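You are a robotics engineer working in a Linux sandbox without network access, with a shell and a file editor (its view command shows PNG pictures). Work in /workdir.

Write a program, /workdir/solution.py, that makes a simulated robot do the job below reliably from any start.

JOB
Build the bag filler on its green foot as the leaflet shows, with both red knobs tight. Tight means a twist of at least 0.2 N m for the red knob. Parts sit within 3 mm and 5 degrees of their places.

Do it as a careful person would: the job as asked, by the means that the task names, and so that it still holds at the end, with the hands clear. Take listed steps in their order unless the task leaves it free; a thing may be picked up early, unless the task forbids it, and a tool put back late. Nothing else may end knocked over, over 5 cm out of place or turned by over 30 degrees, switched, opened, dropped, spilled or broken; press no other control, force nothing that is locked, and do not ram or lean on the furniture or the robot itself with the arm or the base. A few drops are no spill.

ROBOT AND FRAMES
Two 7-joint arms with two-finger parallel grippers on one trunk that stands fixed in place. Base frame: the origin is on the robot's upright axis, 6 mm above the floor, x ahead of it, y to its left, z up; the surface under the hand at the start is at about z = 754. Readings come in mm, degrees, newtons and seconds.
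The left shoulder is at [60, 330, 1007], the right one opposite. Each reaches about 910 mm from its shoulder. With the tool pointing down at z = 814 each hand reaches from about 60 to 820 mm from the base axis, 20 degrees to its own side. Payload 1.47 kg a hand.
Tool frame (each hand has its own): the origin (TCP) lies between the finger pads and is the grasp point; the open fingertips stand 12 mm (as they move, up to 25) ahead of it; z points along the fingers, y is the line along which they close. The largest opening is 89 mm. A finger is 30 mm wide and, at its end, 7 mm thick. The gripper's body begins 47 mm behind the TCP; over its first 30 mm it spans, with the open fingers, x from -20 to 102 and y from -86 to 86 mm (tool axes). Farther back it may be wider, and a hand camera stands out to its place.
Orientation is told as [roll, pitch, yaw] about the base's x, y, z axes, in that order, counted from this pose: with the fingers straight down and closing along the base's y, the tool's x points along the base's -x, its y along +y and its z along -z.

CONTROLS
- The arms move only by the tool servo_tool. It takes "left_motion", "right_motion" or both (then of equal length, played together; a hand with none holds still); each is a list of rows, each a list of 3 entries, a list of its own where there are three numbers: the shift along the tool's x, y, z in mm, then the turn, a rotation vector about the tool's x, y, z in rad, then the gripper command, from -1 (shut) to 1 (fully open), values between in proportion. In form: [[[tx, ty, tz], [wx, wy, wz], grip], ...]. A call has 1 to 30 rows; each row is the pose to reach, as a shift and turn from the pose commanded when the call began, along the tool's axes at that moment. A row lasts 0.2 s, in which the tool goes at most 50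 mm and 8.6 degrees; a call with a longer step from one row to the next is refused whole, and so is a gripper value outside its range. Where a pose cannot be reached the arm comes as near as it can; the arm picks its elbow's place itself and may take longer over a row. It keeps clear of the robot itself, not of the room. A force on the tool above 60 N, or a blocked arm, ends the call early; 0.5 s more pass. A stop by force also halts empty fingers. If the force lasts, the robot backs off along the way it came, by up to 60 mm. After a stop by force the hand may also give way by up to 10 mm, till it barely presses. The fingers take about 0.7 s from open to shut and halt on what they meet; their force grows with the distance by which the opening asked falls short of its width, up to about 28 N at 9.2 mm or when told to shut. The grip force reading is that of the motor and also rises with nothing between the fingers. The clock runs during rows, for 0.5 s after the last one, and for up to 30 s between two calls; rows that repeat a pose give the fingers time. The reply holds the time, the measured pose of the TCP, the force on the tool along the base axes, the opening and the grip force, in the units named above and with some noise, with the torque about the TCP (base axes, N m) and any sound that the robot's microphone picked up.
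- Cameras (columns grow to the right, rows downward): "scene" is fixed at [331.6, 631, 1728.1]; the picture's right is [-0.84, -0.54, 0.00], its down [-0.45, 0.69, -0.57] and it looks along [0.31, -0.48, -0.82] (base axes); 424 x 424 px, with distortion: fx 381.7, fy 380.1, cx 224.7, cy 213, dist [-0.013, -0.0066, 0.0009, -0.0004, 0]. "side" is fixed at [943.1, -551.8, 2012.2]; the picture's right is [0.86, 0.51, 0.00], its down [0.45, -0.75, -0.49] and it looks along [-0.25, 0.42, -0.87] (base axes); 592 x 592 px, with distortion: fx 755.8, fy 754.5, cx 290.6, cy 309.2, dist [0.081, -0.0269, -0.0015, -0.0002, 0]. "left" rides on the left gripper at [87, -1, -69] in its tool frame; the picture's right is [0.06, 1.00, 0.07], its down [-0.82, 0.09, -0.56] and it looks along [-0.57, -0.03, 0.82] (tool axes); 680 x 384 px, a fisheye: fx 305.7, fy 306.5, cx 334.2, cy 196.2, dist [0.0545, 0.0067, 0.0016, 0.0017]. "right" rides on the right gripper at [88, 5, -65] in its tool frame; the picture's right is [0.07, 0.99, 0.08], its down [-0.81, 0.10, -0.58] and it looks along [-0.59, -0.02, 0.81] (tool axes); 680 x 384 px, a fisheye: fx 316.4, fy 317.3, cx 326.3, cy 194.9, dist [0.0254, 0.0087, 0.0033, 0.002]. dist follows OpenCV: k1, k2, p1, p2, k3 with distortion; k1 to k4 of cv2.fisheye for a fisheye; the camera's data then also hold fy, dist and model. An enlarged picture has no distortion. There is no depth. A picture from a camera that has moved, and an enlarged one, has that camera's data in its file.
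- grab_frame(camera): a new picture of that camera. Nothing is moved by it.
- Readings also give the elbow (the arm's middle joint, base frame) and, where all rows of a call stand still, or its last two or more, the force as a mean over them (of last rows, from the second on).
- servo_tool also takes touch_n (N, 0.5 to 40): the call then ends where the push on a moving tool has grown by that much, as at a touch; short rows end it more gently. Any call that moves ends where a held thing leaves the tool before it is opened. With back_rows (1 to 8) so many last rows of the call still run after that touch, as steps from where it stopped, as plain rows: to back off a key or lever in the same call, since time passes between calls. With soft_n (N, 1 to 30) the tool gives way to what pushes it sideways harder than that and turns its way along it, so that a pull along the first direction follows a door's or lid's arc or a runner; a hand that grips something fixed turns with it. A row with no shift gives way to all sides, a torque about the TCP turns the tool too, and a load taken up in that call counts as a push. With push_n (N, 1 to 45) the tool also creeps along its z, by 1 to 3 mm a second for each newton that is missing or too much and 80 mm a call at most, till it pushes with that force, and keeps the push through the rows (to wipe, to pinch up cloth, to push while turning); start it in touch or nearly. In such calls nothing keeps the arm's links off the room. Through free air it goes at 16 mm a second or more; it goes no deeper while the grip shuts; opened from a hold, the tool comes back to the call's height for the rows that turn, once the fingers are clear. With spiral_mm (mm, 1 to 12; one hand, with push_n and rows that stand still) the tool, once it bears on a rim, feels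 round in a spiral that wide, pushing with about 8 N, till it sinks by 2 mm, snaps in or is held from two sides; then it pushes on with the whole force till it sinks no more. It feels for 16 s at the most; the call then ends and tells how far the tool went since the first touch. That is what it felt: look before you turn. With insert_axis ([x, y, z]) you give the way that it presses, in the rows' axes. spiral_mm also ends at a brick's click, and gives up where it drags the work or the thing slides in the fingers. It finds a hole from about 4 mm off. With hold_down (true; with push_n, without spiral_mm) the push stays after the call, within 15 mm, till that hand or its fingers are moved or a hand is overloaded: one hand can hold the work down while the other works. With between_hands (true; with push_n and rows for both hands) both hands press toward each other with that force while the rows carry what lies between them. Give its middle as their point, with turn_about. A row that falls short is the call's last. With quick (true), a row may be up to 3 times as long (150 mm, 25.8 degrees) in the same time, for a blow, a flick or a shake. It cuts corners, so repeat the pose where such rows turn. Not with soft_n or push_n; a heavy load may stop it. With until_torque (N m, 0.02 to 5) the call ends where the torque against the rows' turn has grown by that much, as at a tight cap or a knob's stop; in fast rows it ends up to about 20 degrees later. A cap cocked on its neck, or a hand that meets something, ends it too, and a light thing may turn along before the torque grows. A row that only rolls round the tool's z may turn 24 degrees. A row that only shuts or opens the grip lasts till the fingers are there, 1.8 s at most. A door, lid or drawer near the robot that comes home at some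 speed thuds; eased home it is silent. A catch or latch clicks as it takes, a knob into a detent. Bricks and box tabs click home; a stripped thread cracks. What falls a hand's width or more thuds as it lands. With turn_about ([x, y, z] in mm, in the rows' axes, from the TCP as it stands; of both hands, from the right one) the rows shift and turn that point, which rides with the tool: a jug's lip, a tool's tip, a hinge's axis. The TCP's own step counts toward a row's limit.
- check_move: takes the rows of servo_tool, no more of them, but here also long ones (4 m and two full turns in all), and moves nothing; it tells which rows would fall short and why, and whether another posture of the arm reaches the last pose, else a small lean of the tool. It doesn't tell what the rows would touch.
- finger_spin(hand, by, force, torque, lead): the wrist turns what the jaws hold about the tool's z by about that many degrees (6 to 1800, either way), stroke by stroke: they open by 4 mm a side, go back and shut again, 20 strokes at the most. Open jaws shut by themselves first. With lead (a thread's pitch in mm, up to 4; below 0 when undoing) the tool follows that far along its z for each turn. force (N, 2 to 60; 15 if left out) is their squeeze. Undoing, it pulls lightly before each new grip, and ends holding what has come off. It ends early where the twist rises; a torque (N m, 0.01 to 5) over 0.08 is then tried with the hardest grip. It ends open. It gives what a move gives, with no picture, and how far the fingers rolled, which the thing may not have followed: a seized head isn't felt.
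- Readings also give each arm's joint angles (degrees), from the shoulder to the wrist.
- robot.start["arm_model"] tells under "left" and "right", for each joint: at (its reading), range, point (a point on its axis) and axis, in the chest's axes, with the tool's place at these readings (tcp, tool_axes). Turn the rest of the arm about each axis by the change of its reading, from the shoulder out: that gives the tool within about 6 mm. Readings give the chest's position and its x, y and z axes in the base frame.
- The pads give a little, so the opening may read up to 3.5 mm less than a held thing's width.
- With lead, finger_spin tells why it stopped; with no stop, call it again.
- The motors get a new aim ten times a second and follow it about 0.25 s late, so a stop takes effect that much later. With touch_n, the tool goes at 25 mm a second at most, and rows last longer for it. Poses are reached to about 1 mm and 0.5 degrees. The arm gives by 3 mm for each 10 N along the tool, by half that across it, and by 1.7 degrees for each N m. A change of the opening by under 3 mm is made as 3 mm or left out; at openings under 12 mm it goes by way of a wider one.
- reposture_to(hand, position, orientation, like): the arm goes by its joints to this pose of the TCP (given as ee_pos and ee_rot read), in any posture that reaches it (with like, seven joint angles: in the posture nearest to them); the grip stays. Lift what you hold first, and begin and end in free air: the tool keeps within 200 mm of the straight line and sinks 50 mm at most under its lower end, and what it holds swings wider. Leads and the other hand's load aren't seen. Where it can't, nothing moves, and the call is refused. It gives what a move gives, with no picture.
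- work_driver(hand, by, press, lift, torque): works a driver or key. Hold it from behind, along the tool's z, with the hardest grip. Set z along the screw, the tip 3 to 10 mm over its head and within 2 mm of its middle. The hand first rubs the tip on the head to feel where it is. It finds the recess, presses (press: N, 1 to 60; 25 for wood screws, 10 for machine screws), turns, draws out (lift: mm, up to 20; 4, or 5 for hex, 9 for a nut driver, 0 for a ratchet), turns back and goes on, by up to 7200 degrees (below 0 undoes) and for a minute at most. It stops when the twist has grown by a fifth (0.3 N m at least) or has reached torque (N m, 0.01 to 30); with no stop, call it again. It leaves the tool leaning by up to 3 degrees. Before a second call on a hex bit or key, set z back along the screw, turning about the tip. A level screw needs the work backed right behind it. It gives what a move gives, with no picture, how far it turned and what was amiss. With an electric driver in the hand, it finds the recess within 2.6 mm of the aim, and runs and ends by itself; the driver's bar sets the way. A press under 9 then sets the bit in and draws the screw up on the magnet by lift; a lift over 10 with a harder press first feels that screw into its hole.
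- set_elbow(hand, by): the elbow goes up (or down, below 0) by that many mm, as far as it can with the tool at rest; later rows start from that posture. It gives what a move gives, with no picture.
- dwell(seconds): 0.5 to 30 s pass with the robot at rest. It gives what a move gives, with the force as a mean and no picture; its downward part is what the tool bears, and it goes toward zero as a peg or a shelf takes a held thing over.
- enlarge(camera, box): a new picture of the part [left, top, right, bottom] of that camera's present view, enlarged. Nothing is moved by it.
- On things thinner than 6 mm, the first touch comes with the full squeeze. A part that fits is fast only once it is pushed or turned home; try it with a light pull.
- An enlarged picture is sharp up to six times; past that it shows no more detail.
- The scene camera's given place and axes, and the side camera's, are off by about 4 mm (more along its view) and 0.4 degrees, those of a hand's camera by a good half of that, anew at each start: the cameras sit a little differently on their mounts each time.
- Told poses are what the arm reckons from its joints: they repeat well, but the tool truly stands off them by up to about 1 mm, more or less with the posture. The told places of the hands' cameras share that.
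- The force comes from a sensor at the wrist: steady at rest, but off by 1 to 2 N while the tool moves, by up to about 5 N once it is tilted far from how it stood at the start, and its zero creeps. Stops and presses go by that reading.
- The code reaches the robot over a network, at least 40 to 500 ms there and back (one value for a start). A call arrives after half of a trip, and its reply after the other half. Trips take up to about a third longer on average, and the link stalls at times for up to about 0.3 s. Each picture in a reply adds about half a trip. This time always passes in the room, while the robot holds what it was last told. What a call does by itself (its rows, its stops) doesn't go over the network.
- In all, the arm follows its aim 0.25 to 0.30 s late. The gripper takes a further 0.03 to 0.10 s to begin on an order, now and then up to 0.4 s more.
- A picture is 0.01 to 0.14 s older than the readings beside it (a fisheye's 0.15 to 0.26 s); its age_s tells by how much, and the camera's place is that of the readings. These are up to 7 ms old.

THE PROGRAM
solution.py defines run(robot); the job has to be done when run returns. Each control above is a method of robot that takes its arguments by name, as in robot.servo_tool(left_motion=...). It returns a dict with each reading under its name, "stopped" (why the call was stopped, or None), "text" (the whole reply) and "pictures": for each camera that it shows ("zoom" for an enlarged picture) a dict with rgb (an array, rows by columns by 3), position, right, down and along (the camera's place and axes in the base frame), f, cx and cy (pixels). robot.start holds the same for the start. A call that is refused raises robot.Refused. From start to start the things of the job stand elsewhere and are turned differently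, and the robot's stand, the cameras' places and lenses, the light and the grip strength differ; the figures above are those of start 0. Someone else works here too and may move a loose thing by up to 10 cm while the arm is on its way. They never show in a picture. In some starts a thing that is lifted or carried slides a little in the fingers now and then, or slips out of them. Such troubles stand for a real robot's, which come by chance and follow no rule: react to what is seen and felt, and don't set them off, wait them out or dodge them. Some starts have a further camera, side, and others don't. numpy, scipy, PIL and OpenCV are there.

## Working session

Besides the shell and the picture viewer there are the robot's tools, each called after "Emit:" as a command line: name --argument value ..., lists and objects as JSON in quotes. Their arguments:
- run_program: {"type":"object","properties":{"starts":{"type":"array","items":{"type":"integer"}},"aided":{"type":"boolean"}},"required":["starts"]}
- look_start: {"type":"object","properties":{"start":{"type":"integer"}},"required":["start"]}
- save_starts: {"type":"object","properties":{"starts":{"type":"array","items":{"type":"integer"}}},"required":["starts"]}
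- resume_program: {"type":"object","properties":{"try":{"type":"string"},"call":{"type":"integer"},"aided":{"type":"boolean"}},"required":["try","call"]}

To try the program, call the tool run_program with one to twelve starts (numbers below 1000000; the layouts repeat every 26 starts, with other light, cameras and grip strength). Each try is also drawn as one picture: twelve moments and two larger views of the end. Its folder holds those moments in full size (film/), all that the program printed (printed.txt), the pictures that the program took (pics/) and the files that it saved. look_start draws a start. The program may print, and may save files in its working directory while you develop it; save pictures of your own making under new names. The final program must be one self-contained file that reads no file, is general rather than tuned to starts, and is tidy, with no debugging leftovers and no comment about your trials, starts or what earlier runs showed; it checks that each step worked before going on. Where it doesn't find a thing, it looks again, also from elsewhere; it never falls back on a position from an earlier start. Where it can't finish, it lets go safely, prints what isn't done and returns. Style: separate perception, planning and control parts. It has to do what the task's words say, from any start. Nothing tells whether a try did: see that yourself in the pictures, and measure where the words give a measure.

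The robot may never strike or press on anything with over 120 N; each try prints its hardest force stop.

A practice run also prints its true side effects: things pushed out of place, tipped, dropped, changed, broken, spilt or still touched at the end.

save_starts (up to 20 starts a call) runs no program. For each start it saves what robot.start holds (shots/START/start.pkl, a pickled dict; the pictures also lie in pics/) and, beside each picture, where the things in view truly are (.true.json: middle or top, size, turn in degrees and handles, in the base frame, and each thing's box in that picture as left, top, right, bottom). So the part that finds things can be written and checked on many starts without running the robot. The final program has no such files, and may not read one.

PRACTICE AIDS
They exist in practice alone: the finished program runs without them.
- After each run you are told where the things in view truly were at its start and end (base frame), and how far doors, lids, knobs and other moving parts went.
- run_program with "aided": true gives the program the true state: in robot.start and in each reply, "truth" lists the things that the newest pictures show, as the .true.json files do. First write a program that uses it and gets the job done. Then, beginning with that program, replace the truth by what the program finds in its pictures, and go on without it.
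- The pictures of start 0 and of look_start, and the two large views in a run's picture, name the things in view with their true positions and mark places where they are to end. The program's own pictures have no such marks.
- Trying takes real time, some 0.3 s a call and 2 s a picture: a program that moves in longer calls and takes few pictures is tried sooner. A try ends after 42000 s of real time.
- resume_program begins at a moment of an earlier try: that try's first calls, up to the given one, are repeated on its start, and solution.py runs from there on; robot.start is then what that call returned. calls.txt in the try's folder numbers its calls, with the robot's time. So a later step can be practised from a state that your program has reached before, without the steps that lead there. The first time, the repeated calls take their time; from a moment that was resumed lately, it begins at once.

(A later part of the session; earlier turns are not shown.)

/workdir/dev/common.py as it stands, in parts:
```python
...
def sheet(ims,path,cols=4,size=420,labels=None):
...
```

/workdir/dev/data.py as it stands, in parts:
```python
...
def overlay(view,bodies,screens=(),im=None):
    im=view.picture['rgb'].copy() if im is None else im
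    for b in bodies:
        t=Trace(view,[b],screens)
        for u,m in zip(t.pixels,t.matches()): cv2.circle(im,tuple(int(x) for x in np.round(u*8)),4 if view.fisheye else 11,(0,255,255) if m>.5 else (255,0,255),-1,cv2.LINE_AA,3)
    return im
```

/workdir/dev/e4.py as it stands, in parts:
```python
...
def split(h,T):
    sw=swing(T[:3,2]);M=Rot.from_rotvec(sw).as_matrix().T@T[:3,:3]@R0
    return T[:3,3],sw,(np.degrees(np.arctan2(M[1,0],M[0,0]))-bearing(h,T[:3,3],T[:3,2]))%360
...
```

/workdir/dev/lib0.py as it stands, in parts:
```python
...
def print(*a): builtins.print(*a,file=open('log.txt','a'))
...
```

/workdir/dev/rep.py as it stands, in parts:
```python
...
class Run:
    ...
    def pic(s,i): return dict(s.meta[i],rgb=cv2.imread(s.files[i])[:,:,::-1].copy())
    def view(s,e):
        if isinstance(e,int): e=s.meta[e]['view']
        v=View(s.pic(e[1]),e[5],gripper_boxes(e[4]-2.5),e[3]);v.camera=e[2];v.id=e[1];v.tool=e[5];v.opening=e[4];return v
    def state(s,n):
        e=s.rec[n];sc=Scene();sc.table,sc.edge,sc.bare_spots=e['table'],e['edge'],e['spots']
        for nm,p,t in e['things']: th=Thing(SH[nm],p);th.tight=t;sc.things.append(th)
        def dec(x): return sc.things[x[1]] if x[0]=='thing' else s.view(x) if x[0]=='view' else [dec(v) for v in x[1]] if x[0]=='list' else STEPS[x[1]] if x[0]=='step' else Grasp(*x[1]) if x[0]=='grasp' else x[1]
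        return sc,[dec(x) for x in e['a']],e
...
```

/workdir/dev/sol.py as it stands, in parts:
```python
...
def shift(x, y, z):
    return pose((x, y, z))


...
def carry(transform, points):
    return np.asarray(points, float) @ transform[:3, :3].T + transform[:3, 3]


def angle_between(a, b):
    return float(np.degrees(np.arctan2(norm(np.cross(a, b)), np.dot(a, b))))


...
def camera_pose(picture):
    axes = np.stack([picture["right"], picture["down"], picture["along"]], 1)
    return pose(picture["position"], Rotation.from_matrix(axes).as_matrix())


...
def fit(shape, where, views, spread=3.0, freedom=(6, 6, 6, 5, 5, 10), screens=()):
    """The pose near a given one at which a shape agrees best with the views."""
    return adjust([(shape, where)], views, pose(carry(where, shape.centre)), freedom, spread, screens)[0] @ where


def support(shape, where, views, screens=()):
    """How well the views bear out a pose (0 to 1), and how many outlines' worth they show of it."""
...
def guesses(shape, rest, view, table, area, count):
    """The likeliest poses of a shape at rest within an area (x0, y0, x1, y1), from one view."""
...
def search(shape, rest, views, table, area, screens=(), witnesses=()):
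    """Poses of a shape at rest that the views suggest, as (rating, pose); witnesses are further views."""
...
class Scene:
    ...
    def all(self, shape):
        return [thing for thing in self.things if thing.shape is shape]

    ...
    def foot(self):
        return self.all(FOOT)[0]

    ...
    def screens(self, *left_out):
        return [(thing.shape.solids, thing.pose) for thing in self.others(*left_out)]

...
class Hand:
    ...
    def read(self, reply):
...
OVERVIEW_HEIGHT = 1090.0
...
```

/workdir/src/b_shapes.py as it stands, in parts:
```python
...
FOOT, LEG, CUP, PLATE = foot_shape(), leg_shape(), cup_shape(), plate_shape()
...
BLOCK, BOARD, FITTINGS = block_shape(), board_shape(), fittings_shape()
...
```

```bash
cd /workdir; V=1 W=150 dev/lg 012_start5 412 431 | grep -v '^ '; V=1 W=150 dev/lg 012_start10 488 495 | grep -v '^ '; python - <<'EOF'
import re
for s in (5,10,7):
    L=open(f'/workdir/runs/012_start{s}/log.txt').read().split('\n')
    print(s,[re.search(r'foot@\[[^]]*\]',l)[0] for l in L if l.startswith('        foot@')])
EOF
```

```text
970s #412 . r 3 [501.8 -141.7 929.9] [-0.2 -0.8 -174.0] F [-0.5 -0.1 0.2] [0.02 -0.08 0.1] w 30.0 J [-24. 63. 35.] 
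971s #413 . r 2 [501.8 -141.7 929.9] [-0.2 -0.8 -174.0] F [-0.4 -0.5 0.1] [0.09 -0.06 -0.01] w 42.9 J [-24. 63. 35.] 
973s #414 . r 5 [502.5 -141.9 969.7] [-0.2 -0.8 -174.0] F [-0.7 -0.2 -0.2] [0.04 -0.1 -0.01] w 42.9 J [-21. 68. 33.] 
973s #414 TROUBLE the knob does not get tight
973s #414 > survey
976s #415 . r 11 [564.5 -199.9 1090.2] [-0.2 33.3 179.6] F [-1.6 -1.8 0.3] [0.24 -0.17 0.14] w 42.9 J [-48. 51. 49.] 
977s #416 . r 2 [564.5 -199.9 1090.2] [-0.2 33.3 179.6] F [-1.6 -1.9 0.4] [0.25 -0.16 0.15] w 13.7 J [-48. 51. 49.] 
981s #417 . l 17 [565.3 200.0 1090.2] [-0.1 34.3 -180.0] F [0.5 -0.1 0.2] [0.01 0.1 0.04] w 14.4 J [-15. 37. 26.] 
984s #420 . r 7 [440.5 -220.7 1089.2] [0.6 31.3 -179.4] F [-1.7 -1.4 0.4] [0.19 -0.19 0.11] w 13.7 J [-50. 66. 54.] 
986s #421 . l 7 [439.9 219.8 1089.7] [0.1 33.0 -179.8] F [0.9 0.1 0.7] [0.0 0.18 0.03] w 14.4 J [-12. 46. 26.] 
986s #425 =refit[72] pic79 0.86 1s leg block@[566.8 63.9 761.2] tilt 0.0 err [-0.2 -1.1 1.2] (0) moved 0.1 0.6
986s #425 =refit[73] pic79 0.92 1s hopper board@[612.9 -367. 776.6] tilt 0.0 err [-0.1 1. 3.6] (0) moved 0.1 0.1
986s #425 =survey[71] pic79 None 14s 
1004s #426 . l 15 [391.0 399.9 1090.1] [0.0 -0.2 -168.3] F [0.4 -0.7 0.0] [0.1 0.07 0.02] w 14.4 J [-8. 86. 9.] 
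1004s #426 > inspect right
1006s #427 . r 2 [440.7 -220.7 1089.3] [0.6 31.3 -179.4] F [-1.7 -1.4 0.2] [0.18 -0.2 0.1] w 88.9 J [-50. 66. 54.] 
1013s #428 . r 26 [421.5 -100.2 1021.0] [14.8 -3.5 -43.5] F [-0.7 -1.1 -0.1] [0.16 -0.11 0.01] w 88.9 J [-53. 76. -64.] 
1018s #430 . r 21 [462.4 -72.4 1027.0] [0.2 0.0 -147.4] F [-0.7 -0.5 -0.1] [0.08 -0.1 -0.01] w 88.9 J [-19. 76. 15.] 
1018s #431 =refit_foot[74] pic81 None 0s foot@[463.1 -73.7 769.5] tilt 0.0 err [-14.9 -9.7 0.5] (0) moved 0.0 0.0
1018s #431 TROUBLE the foot is not where it was seen
1018s #431 > survey
1082s #488 . l 3 [631.3 28.5 934.9] [-0.1 -1.2 70.9] F [-0.9 -0.2 -0.7] [0.08 -0.07 0.15] w 29.7 J [-28. 77. -67.] 
1083s #489 . l 2 [631.3 28.5 935.0] [-0.1 -1.2 70.9] F [-0.6 -0.3 -0.3] [0.06 -0.09 0.02] w 42.2 J [-28. 77. -67.] 
1085s #490 . l 5 [630.8 27.7 974.1] [-0.2 -1.2 70.9] F [-0.6 -0.4 -0.9] [0.07 -0.1 -0.01] w 42.2 J [-27. 83. -68.] 
1085s #490 TROUBLE the knob does not get tight
1085s #490 > survey
1091s #491 . l 26 [566.1 200.1 1091.2] [-0.3 32.3 179.5] F [-0.5 -0.4 -0.5] [0.08 -0.04 0.05] w 42.2 J [-2. 39. 16.] 
1092s #492 . l 2 [566.0 200.0 1091.2] [-0.3 32.3 179.5] F [-0.4 -0.5 -0.2] [0.08 -0.01 0.05] w 13.5 J [-2. 39. 16.] 
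1096s #493 . r 16 [564.7 -199.5 1089.6] [-0.1 32.7 -179.8] F [1.0 -0.3 0.0] [0.03 0.14 0.01] w 13.9 J [25. 42. -2.] 
5 ['foot@[ 558.4 -157.8  769.1]', 'foot@[444.9 -97.2 770.5]', 'foot@[463.2 -74.7 770.3]', 'foot@[463.1 -73.7 769.5]', 'foot@[478.9 -64.8 770.2]']
10 ['foot@[683.1  30.4 774.2]', 'foot@[566.8  42.4 775.5]', 'foot@[573.4  75.1 774.3]', 'foot@[572.8  73.9 774.9]', 'foot@[572.8  73.9 774.9]']
7 ['foot@[640.2 -94.3 779.2]', 'foot@[ 455.2 -139.7  781.7]', 'foot@[ 455.9 -139.5  779. ]', 'foot@[453.1 -87.9 783.6]', 'foot@[454.5 -84.9 781.3]']
```

```bash
cd /workdir; grep -n 'finger' runs/012_start5/calls.txt | head -2 | cut -c1-200; cat > solution.py <<'EOF'
import numpy as np
def run(robot):
    def mv(a,g=-1,n=3):
        r=robot.servo_tool(right_motion=[[[0,0,0],[0,0,float(np.radians(a))],g]]*n);return r
    def s(r): return f"{r['right_ee_rot'][2]:.1f}:{r['right_wrist_torque'][2]:.2f}/{np.hypot(*r['right_contact_force'][:2]):.1f}"
    r=robot.finger_spin(hand='right',by=1800,lead=1.25,torque=0.1);print(r['stopped'],r['fingers rolled'],s(r))
    print(s(mv(0)))
    print(*[s(mv(.3)) for _ in range(16)])
    print(*[s(mv(1.5)) for _ in range(6)])
    print('back',*[s(mv(-.4)) for _ in range(14)],*[s(mv(-2)) for _ in range(14)])
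    mv(0,0)
EOF
```

```text
194:194 462.0 s finger_spin
195:195 507.6 s finger_spin
```

Emit:
resume_program --try "012_start5" --call 194

```text
start 5: the program ran to its end; ended at 576 s after 53 calls; force stops 0; side effects: the hand isn't clear of fl knob1; picture: runs/013_start5/film.png
truly, at the start (base frame, mm): green filler foot middle [558.0, -157.0, 769.0], turned -6.0 degrees; square leg middle [534.0, 96.0, 827.0], turned -57.0 degrees; square leg middle [568.0, 35.0, 827.0], turned -55.0 degrees; white bag cup middle [669.0, -434.0, 808.0], turned 2.0 degrees; green bridge plate middle [549.0, -365.0, 771.0], turned 150.0 degrees; orange hopper middle [651.0, -314.0, 810.0], turned 74.0 degrees; red knob middle [486.0, 59.0, 781.0], turned -85.0 degrees; red knob middle [530.0, -11.0, 781.0], turned 27.0 degrees; leg block middle [530.0, 54.0, 760.0], turned -61.0 degrees; hopper board middle [613.0, -368.0, 773.0], turned -82.0 degrees; bag filler leaflet middle [725.0, 324.0, 883.0], turned -90.0 degrees; carton flap middle [795.0, -79.0, 753.0], turned to -0.1 degrees (shut 0.0, open 80.0); kitchen scale tare button middle [515.0, -669.0, 770.0], slid to -0.0 (shut 0.0, open 2.0); steel tab middle [887.0, -21.0, 763.0], turned -48.0 degrees
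truly, at the end (base frame, mm): green filler foot middle [439.0, -121.0, 769.0], turned -15.0 degrees; square leg middle [362.0, -101.0, 833.0], turned -105.0 degrees; square leg middle [516.0, -142.0, 833.0], turned -106.0 degrees; white bag cup middle [439.0, -122.0, 812.0], turned 47.0 degrees; green bridge plate middle [438.0, -122.0, 892.0], turned 165.0 degrees; orange hopper middle [651.0, -314.0, 810.0], turned 74.0 degrees; red knob middle [485.0, 59.0, 781.0], turned -85.0 degrees; red knob middle [516.0, -142.0, 908.0], turned -133.0 degrees; leg block middle [529.0, 54.0, 760.0], turned -60.0 degrees; hopper board middle [613.0, -368.0, 773.0], turned -82.0 degrees; carton flap middle [795.0, -79.0, 753.0], turned to -0.1 degrees (shut 0.0, open 80.0); amber tab packet middle [533.0, 610.0, 760.0], turned 117.0 degrees; bag filler leaflet middle [725.0, 324.0, 883.0], turned -90.0 degrees; steel tab middle [897.0, -57.0, 763.0], turned -48.0 degrees; steel tab middle [887.0, -21.0, 763.0], turned -48.0 degrees; steel tab middle [902.0, -45.0, 764.0], turned 16.0 degrees
truly, parts that move: carton flap turns from 0 (shut) to 80 (open) degrees: -0.1 at the start, -0.1 to -0.1 on the way, -0.1 at the end; kitchen scale tare button slides from 0 (shut) to 2 (open) mm: -0 at the start, -0 to -0 on the way, -0 at the end
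the twist at the wrist rose to the torque asked for 464.0 170.5:0.00/0.6
170.4:-0.03/0.6
169.9:-0.01/0.4 169.9:-0.01/0.5 169.6:0.12/0.8 169.4:0.18/0.6 169.3:0.19/0.5 169.1:0.19/0.6 168.9:0.26/0.6 168.2:0.23/0.4 168.1:0.17/0.6 167.9:0.24/0.5 167.3:0.24/0.4 167.1:0.18/0.4 167.0:0.18/0.4 166.7:0.22/0.4 166.2:0.27/0.5 166.0:0.19/0.4
164.5:0.29/0.6 162.9:0.32/0.6 161.7:0.37/0.9 160.2:0.37/0.9 158.8:0.39/0.8 157.5:0.43/0.9
back 157.3:0.31/1.2 157.4:0.11/0.8 157.5:0.05/0.9 158.1:0.02/0.7 158.5:-0.06/0.6 158.9:-0.04/0.4 159.4:-0.06/0.2 159.4:-0.05/0.3 159.8:-0.20/0.4 160.1:-0.17/0.3 160.4:-0.21/0.4 160.9:-0.31/0.6 161.1:-0.20/0.2 161.7:-0.33/0.4 163.7:-0.25/0.7 165.4:-0.25/0.2 167.8:-0.23/0.6 169.6:-0.27/0.5 171.6:-0.15/0.1 173.7:-0.14/0.3 175.9:-0.11/0.4 177.9:-0.07/0.4 180.0:-0.05/0.3 -178.1:-0.05/0.8 -176.1:-0.06/0.7 -174.0:-0.04/0.4 -172.1:-0.05/0.1 -170.1:-0.04/0.7
```

```bash
cd /workdir; dev/lg 012_start7 0 440 | grep -v '> aim\|> lower\|pin_down\|> insert\|> inspect\|> locate\|refit_mounted\|refit_built\|^ \|block@\|board@' | cut -c1-140; V=1 dev/lg 012_start7 276 283 | grep ' \. '
```

```text
0s #2 > survey
218s #156 =survey[0] pic97 None 101s 
218s #156 > tow_foot 
250s #163 =refit_foot[3] pic99 0.87 cam [-0. -0.2 0.2] [-0.5 0.5 -3.5] 0s foot@[640.4 -96.7 780.5] tilt 0.0 err [-0.6 -1.7 1.5] (0) moved 2.
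288s #180 =refit_foot[4] pic102 0.86 cam [0.3 0. 0. ] [-0.6 1.1 0.1] 0s foot@[455.6 -141.1 779.8] tilt 0.0 err [-0.4 -2.1 0.8] (0) moved 1.2
296s #184 =refit[6] pic104 0.87 0s leg@[581.5 97.8 838.4] tilt 0.6 err [0.5 -1.2 1.4] (0) moved 0.6 0.8
296s #184 > pick left leg cost 0.0 lean 0 at [-0. 0. 113.3] open 44 relay False 
301s #187 =refit[7] pic105 0.86 0s leg@[581.3 97.6 838.4] tilt 0.6 err [0.3 -1.4 1.4] (0) moved 0.3 1.2
311s #193 =refit_held[8] pic106 0.95 0s leg@[581.3 97.8 893.6] tilt 0.4 err [-0.7 -1.2 0.6] (0) moved 0.3 0.6
315s #195 =refit_held[9] pic107 0.97 0s leg@[532.6 -120.7 891.6] tilt 0.2 err [-0.4 -1.7 1.6] (1) moved 0.5 0.5
325s #199 short 1.0
325s #200 =refit_held[11] pic108 0.96 0s leg@[533.3 -121.3 845. ] tilt 0.2 err [-0.7 -2.3 2. ] (0) moved 0.2 0.2
339s #208 =refit_foot[12] pic110 0.81 cam [0.1 -0.1 -0. ] [1.8 1.1 -1.3] 0s foot@[457.1 -140.7 779.5] tilt 0.0 err [1.1 -1.7 0.5] (0) moved 
347s #212 =refit[15] pic112 0.85 0s leg@[584.6 28.8 838. ] tilt 0.8 err [0.6 -0.2 1. ] (0) moved 1.5 1.4
347s #212 > pick left leg cost 0.0 lean 0 at [-0. 0. 113.3] open 44 relay False 
352s #215 =refit[16] pic113 0.79 0s leg@[584.1 28.2 838.3] tilt 0.0 err [0.1 -0.8 1.3] (0) moved 0.9 0.8
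363s #221 =refit_held[17] pic114 0.91 0s leg@[583.6 28.3 894.6] tilt 0.6 err [0.6 -0.7 1.6] (0) moved 0.5 0.4
367s #223 =refit_held[18] pic115 0.86 0s leg@[379.7 -160. 890.1] tilt 0.3 err [-0.3 0. 1.1] (1) moved 0.1 0.2
376s #227 short 1.3
376s #228 =refit_held[20] pic116 0.9 0s leg@[378.1 -159.7 845. ] tilt 0.4 err [-0.9 -0.7 2. ] (1) moved 0.2 0.1
403s #238 =refit_foot[21] pic118 0.86 cam [0.1 -0.1 -0.1] [0.3 -0.7 -0.7] 0s foot@[456.1 -139.2 779. ] tilt 0.0 err [0.1 -0.2 -0. ] (0) move
414s #243 =refit[25] pic120 0.91 0s cup@[715.1 -457.7 810.2] tilt 179.9 err [0.1 0.3 0.2] (0) moved 6.9 5.0
414s #243 > pick right cup cost 14.2 lean 135 at [5.4 0. 14.6] open 78 relay True 
421s #246 =refit[26] pic121 0.93 0s cup@[715.2 -457.8 810.2] tilt 179.9 err [0.2 0.2 0.2] (0) moved 0.1 0.1
431s #252 =refit_held[27] pic122 1.01 0s cup@[715.4 -457.5 865.3] tilt 179.6 err [0.4 0.5 0.3] (0) moved 0.5 0.4
431s #252 > lay_down right 
448s #258 short 4.5
471s #267 =refit_foot[28] pic124 0.80 cam [-0. -0. 0.1] [-0.9 -1.5 -1.1] 0s foot@[457.1 -140.8 779.7] tilt 0.0 err [1.1 -1.8 0.7] (0) moved 
480s #271 =refit[32] pic126 0.83 0s cup@[377.7 238.7 784.1] tilt 89.9 err [-2.3 -3.3 -2.9] (90) moved 4.8 179.7
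480s #271 > pick left cup cost 7.9 lean 58 at [6.5 0. 84. ] open 78 relay False 
485s #274 =refit[33] pic127 0.7 0s cup@[377.7 238.7 784.2] tilt 89.9 err [-2.3 -3.3 -2.8] (90) moved 0.1 0.0
495s #280 =refit_held[34] pic128 1.03 0s cup@[378.5 239.1 838.7] tilt 90.3 err [-3.5 -2.9 -2.3] (90) moved 0.8 0.6
498s #281 TROUBLE the cup slipped out of the fingers
500s #282 > survey
516s #304 =survey[35] pic144 None 9s 
544s #311 =refit_foot[38] pic146 0.82 cam [0.1 -0.1 -0.3] [-0.3 0.5 -0.6] 0s foot@[455.6 -139.2 779.7] tilt 0.0 err [-0.4 -0.2 0.7] (0) move
553s #316 =refit[42] pic148 0.93 0s cup@[337.2 31.6 786.4] tilt 90.4 err [0.2 0.6 -0.6] (90) moved 4.0 0.2
553s #316 > pick right cup cost 7.2 lean 58 at [6.5 0. 84. ] open 78 relay False 
558s #319 =refit[43] pic149 0.87 0s cup@[337.3 31.7 786.5] tilt 90.6 err [0.3 0.7 -0.5] (90) moved 0.2 0.2
568s #325 =refit_held[44] pic150 1.07 0s cup@[337.1 31.6 841.8] tilt 90.5 err [0.1 0.6 -0.2] (90) moved 0.3 0.1
576s #328 =refit_held[45] pic151 0.98 0s cup@[456.1 -138.2 851.6] tilt 0.3 err [0.1 -0.2 -0.4] (179) moved 0.5 0.2
584s #332 short -0.3
584s #333 =refit_held[47] pic152 0.9 0s cup@[455.3 -138.5 821. ] tilt 0.8 err [0.3 0.5 -1. ] (180) moved 1.1 0.6
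602s #342 =refit_foot[48] pic154 0.72 cam [0. -0. -0.] [0.4 0.8 -0.1] 0s foot@[455.8 -139. 779.2] tilt 0.0 err [-0.2 -0. 0.2] (0) moved 0.4 
613s #347 =refit[53] pic156 0.93 0s plate@[550.1 -374.4 780.8] tilt 4.6 err [0.1 -0.4 -0.2] (5) moved 0.6 1.7
628s #352 =refit_foot[54] pic158 0.81 cam [0. 0. -0.] [-0.5 -1.1 0. ] 0s foot@[456. -138.9 779.1] tilt 0.0 err [0. 0.1 0.1] (0) moved 0.3 0.
636s #356 =refit[59] pic160 0.96 0s hopper@[648.7 -362.9 820.4] tilt 0.0 err [-0.3 0.1 0.4] (0) moved 1.4 0.7
636s #356 > pick right hopper cost 1.7 lean 0 at [-0. 43. 107.9] open 30 relay True 
645s #360 =refit[60] pic161 0.96 0s hopper@[648.8 -362.8 820.5] tilt 0.0 err [-0.2 0.2 0.5] (0) moved 0.2 0.0
654s #366 =refit_held[61] pic162 1.06 0s hopper@[648.2 -363.3 876. ] tilt 0.6 err [0.2 -0.3 -0. ] (0) moved 1.1 0.5
654s #366 > lay_down right 
670s #372 short 4.9
685s #381 =refit_foot[62] pic164 0.75 cam [0. -0. -0.] [0.3 0.3 0. ] 0s foot@[455.9 -139.1 779.1] tilt 0.0 err [-0.1 -0.1 0.1] (0) moved 0.2
695s #386 =refit[67] pic166 0.93 0s plate@[549.7 -374.2 780.8] tilt 4.8 err [-0.3 -0.2 -0.2] (5) moved 0.4 0.4
695s #386 > pick right plate cost 6.6 lean 15 at [-0.6 0. 27.4] open 74 relay False 
699s #389 =refit[68] pic167 0.92 0s plate@[549.8 -374.2 781.1] tilt 5.1 err [-0.2 -0.2 0.1] (5) moved 0.2 0.3
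707s #395 =refit_held[69] pic168 1.04 0s plate@[550.1 -374.9 835.8] tilt 5.0 err [0.1 -0.9 -0.2] (5) moved 0.6 0.1
713s #397 =refit_held[70] pic169 0.85 0s plate@[455. -140. 935.5] tilt 1.2 err [-0. -0. 0.5] (1) moved 5.7 1.5
715s #399 =refit_held[72] pic170 0.97 0s plate@[456.2 -138.4 941. ] tilt 0.1 err [0.2 -0.4 0. ] (0) moved 0.3 0.1
723s #403 short 0.9
723s #404 =refit_held[74] pic171 0.99 0s plate@[455.4 -138.9 902.6] tilt 0.3 err [0.4 0.1 -0.4] (0) moved 0.5 0.3
741s #413 =refit_foot[75] pic173 0.68 cam [-0. -0. -0.] [-0.3 -0.1 -0.2] 0s foot@[456.1 -138.9 779. ] tilt 0.0 err [0.1 0.1 0. ] (0) moved 0
749s #417 =refit[81] pic175 0.97 0s knob@[538.6 78.6 792.1] tilt 0.0 err [0.6 -0.4 1.1] (0) moved 4.4 3.2
749s #417 > pick right knob cost 4.1 lean 0 at [-0. 0. 29.4] open 51 relay False 
755s #420 =refit[82] pic176 0.97 0s knob@[538.6 78.6 792. ] tilt 0.0 err [0.6 -0.4 1. ] (0) moved 0.1 0.0
764s #426 =refit_held[83] pic177 1.08 0s knob@[539.2 78.3 847.2] tilt 0.2 err [0.2 0.3 1.2] (0) moved 0.5 0.1
764s #426 > start_thread right knob
774s #429 =refit_held[84] pic178 0.98 0s knob@[534.2 -118. 946.4] tilt 0.0 err [0.2 -0. 0.4] (0) moved 0.7 0.1
780s #434 short 0.9
793s #440 > tighten right knob
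490s #276 . l 3 {touch_n: 5} [351.6 213.3 794.6] [0.0 -31.9 45.0] F [0.0 -1.0 0.1] [0.1 0.0 0.07] w 78.0 J [-64. 42. -44.] 
491s #277 . l 2 {touch_n: 5} [353.6 214.0 790.9] [0.0 -31.8 45.1] F [-0.2 -0.7 0.0] [0.07 -0.02 0.05] w 78.0 J [-65. 40. -43.] 
492s #278 . l 2 [353.5 214.0 791.0] [0.0 -31.8 45.1] F [-0.2 -0.6 0.4] [0.04 0.01 0.05] w 52.1 J [-65. 40. -43.] 
495s #279 . l 13 {touch_n: 12} [353.3 214.4 845.5] [-0.1 -31.9 45.0] F [-0.1 -0.6 -0.5] [0.04 -0.01 0.05] w 52.1 J [-60. 54. -51.] 
498s #281 . l 30 [375.8 136.5 921.4] [-15.8 -14.7 61.3] F [0.0 -0.2 0.0] [0.0 -0.01 0.03] w 38.1 J [-48. 52. -48.] stopped in row 10 (left hand): the held thing left the 
500s #282 . l 7 [355.0 131.5 977.4] [-15.8 -14.9 61.2] F [0.0 -0.5 -0.1] [0.06 -0.02 0.05] w 0.0 J [-42. 63. -50.] 
506s #283 . l 24 [564.8 200.6 1089.8] [0.3 34.6 -179.8] F [-0.3 -0.8 0.2] [0.07 -0.05 0.1] w 0.0 J [-32. 41. 38.] 
```

```bash
cd /workdir; dev/lg 012_start7 0 156 | grep '^ '; cd dev; cat > show.py <<'EOF'
from rep import *
R=Run(sys.argv[1]);ids=[int(x) for x in sys.argv[3:]]
sheet([R.pic(i)['rgb'] for i in ids],'z.jpg',min(len(ids),1800//int(sys.argv[2])),int(sys.argv[2]),ids)
EOF
python show.py 012_start7 400 3 5 7 9 119 120 125 126 147 148 151 154; python - <<'EOF'
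from rep import *
for n in sorted(glob.glob('/workdir/runs/012*')):
    R=Run(os.path.basename(n));o=[]
    for i in (6,7,8,9):
        e=R.meta[i].get('view')
        if e: o.append((inv(camera_pose(R.meta[i]))@e[2])[:3,3])
    print(n[-8:],*o)
EOF
```

```text
 foot@[640.2 -94.3 779.2] tilt 0.0 err [-0.8 0.7 0.2] (0) 
 hopper@[648.6 -361.8 818.6] tilt 0.9 err [-0.4 1.2 -1.4] (0) 
 plate@[549.9 -373.5 781.1] tilt 5.9 err [-0.1 0.5 0.1] (5) 
 leg block@[557.7 63.3 770.4] tilt 0.0 err [0.7 0.3 -0.6] (0) 
 knob@[538.5 79.1 791.6] tilt 3.7 err [0.5 0.1 0.6] (0) 
 knob@[545.5 7.9 790.5] tilt 7.7 err [-0.5 0.9 -0.5] (0) 
 leg@[580.9 97.9 838.5] tilt 0.3 err [-0.1 -1.1 1.5] (0) 
 leg@[583.8 27.6 837.9] tilt 0.7 err [-0.2 -1.4 0.9] (0) 
 hopper board@[593.5 -397.6 784.9] tilt 0.0 err [-0.5 2.4 0.9] (0) 
 cup@[709.3 -454.5 812. ] tilt 175.0 err [-5.7 3.5 2. ] (0) 
2_start0 [-0.34 -0.35  0.63] [ 1.66  1.6  -0.5 ] [-0.34 -0.35  0.63] [ 1.66  1.59 -0.5 ]
_start10 [0.98 1.4  5.21] [-0.3  -0.29  0.79] [0.98 1.39 5.21] [-0.3  -0.29  0.79]
_start16 [ 0.05 -1.67  1.39] [-0.09 -0.18 -3.23] [ 0.05 -1.67  1.39] [-0.09 -0.18 -3.23]
2_start5 [-0.64  0.04  3.97] [ 1.19 -2.36  2.2 ] [-0.64  0.04  3.97] [ 1.19 -2.37  2.19]
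2_start7 [-0.08 -0.59 -2.71] [ 1.57  1.08 -1.25] [-0.07 -0.59 -2.71] [ 1.56  1.08 -1.25]
```

View /workdir/dev/z.jpg

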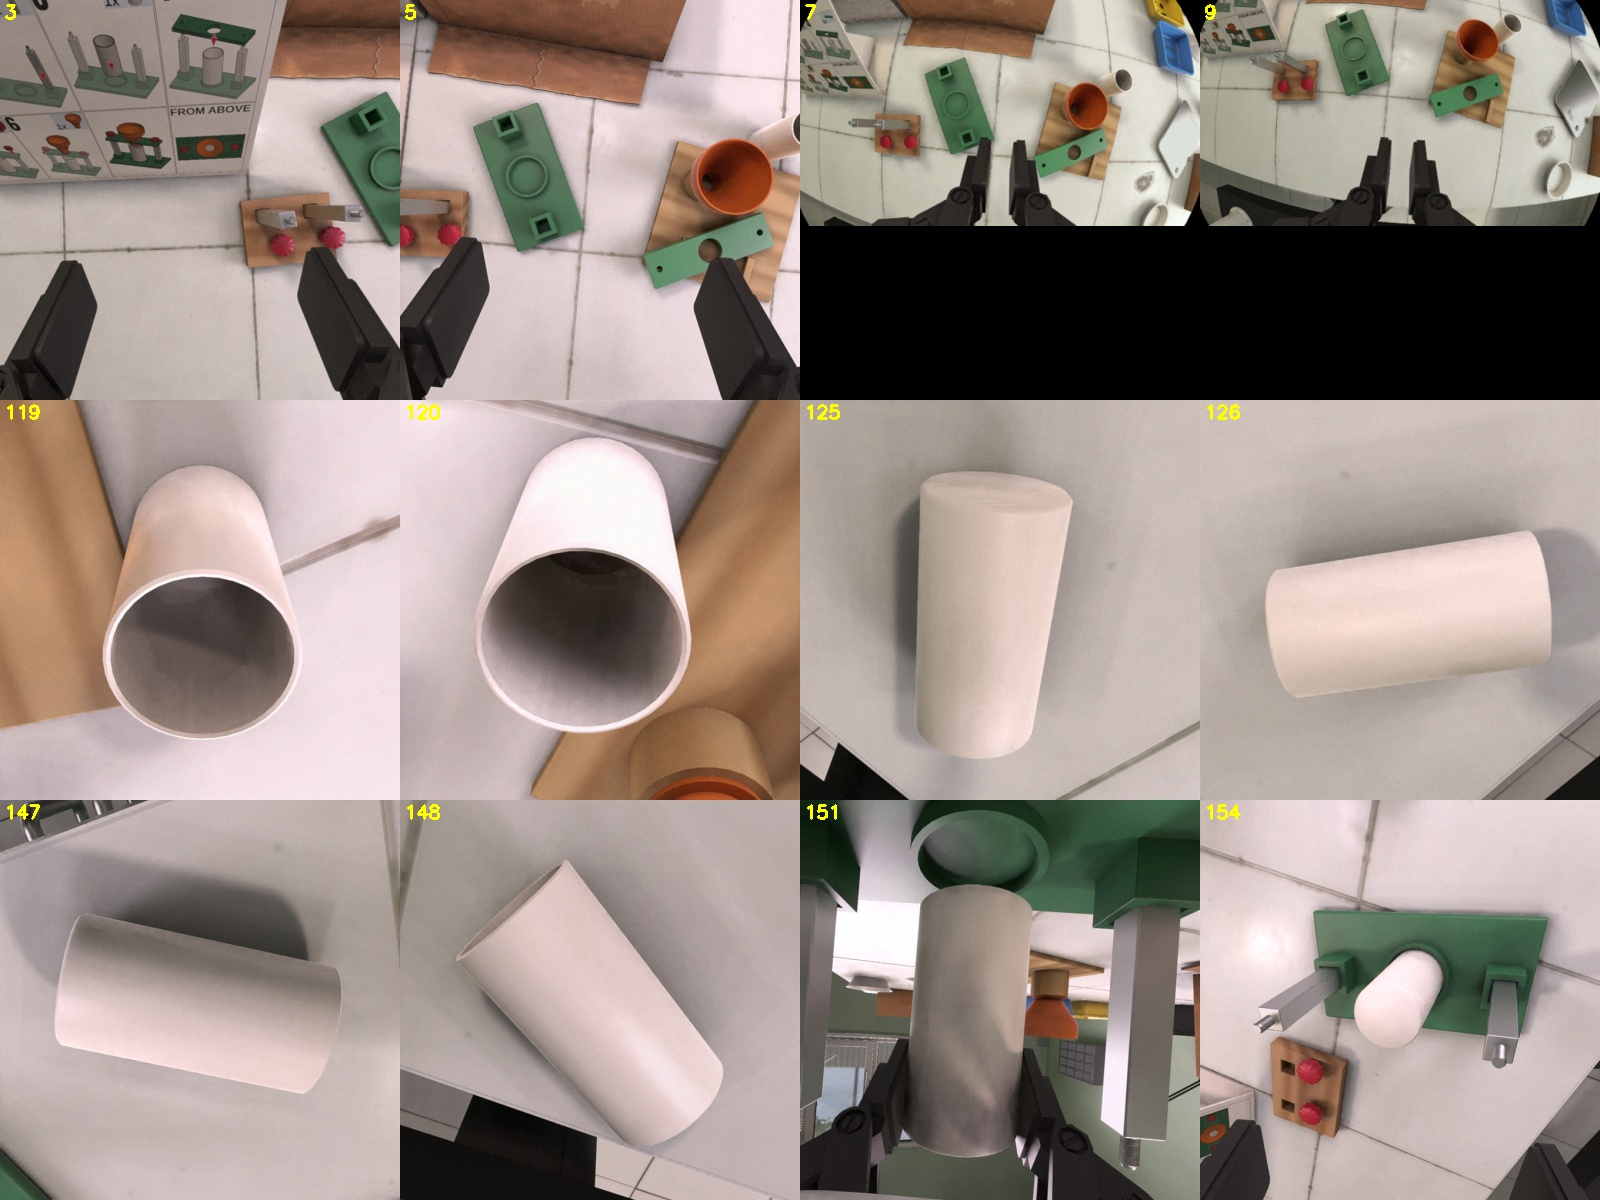

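```bash
cd /workdir/dev; cat >> rep.py <<'EOF'
    def survey_args(s,n):
        sc,a,e=s.state(n);last=max(v.id for v in a[0]);zs=[]
        for i in range(last+1,len(s.meta)):
            w=s.meta[i].get('view')
            if not w or s.meta[i].get('model')=='fisheye' or abs(w[5][2,3]-OVERVIEW_HEIGHT)>4: break
            zs.append(i)
        s.used=[]
        @functools.lru_cache(maxsize=8)
        def enl(area):
            c=np.r_[np.add(area[:2],area[2:])/2,sc.table+60]
            def off(i):
                m=s.meta[i];l=carry(inv(m['view'][2]),c);return angle_between(l,[(340-m['cx'])/m['f'],(340-m['cy'])/m['f'],1])
            i=min(zs[::2],key=lambda i:off(i)+off(i+1));s.used.append(i);return [s.view(i),s.view(i+1)]
        return sc,a[0],enl
EOF
cat > w8.py <<'EOF'
from rep import *
np.set_printoptions(legacy='1.25')
R=Run('012_start7');_,V,enl=R.survey_args(0);sc=R.state(3)[0];cup=sc.all(CUP)[0];S=sc.screens(cup,*sc.all(FITTINGS))
area=(660,-600,820,-400);Z=enl(area)
for s,p in search(CUP,CUP.rests[0],Z,sc.table,area,S,V): print(round(s,2),p[:3,3])
T=fit(CUP,shift(715,-458,760.5),Z+V,1,screens=S);print(T[:3,3],[np.round(support(CUP,T,[v],S),2) for v in Z+V])
for v in Z: print([(g[:3,3],round(support(CUP,fit(CUP,g,[v],3,screens=S),[v],S)[0],2)) for g in guesses(CUP,CUP.rests[0],v,sc.table,area,4)])
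sheet([overlay(v,[(CUP,T)],S) for v in Z],'z.jpg',2,600)
EOF
python w8.py
```

```text
0.5 [ 705.54 -451.96  763.4 ]
0.21 [ 752.33 -424.02  779.1 ]
0.11 [ 698.38 -478.48  773.99]
0.19 [ 721.26 -463.76  759.38]
0.48 [ 709.82 -457.02  756.35]
[ 715.23 -459.53  753.56] [array([0.03, 0.27]), array([0.53, 0.84]), array([0., 0.]), array([0.52, 0.89]), array([0.  , 0.05]), array([0.63, 0.84])]
[(array([ 710.28, -455.49,  765.18]), 0.92), (array([ 758.03, -438.73,  765.18]), 0.43), (array([ 707.49, -483.05,  765.18]), 0.7), (array([ 721.71, -488.64,  765.18]), 0.81)]
[(array([ 710.28, -452.7 ,  765.18]), 0.51), (array([ 746.85, -488.64,  765.18]), 0.27), (array([ 671.17, -480.26,  765.18]), 0.22), (array([ 777.84, -447.11,  765.18]), 0.19)]
```

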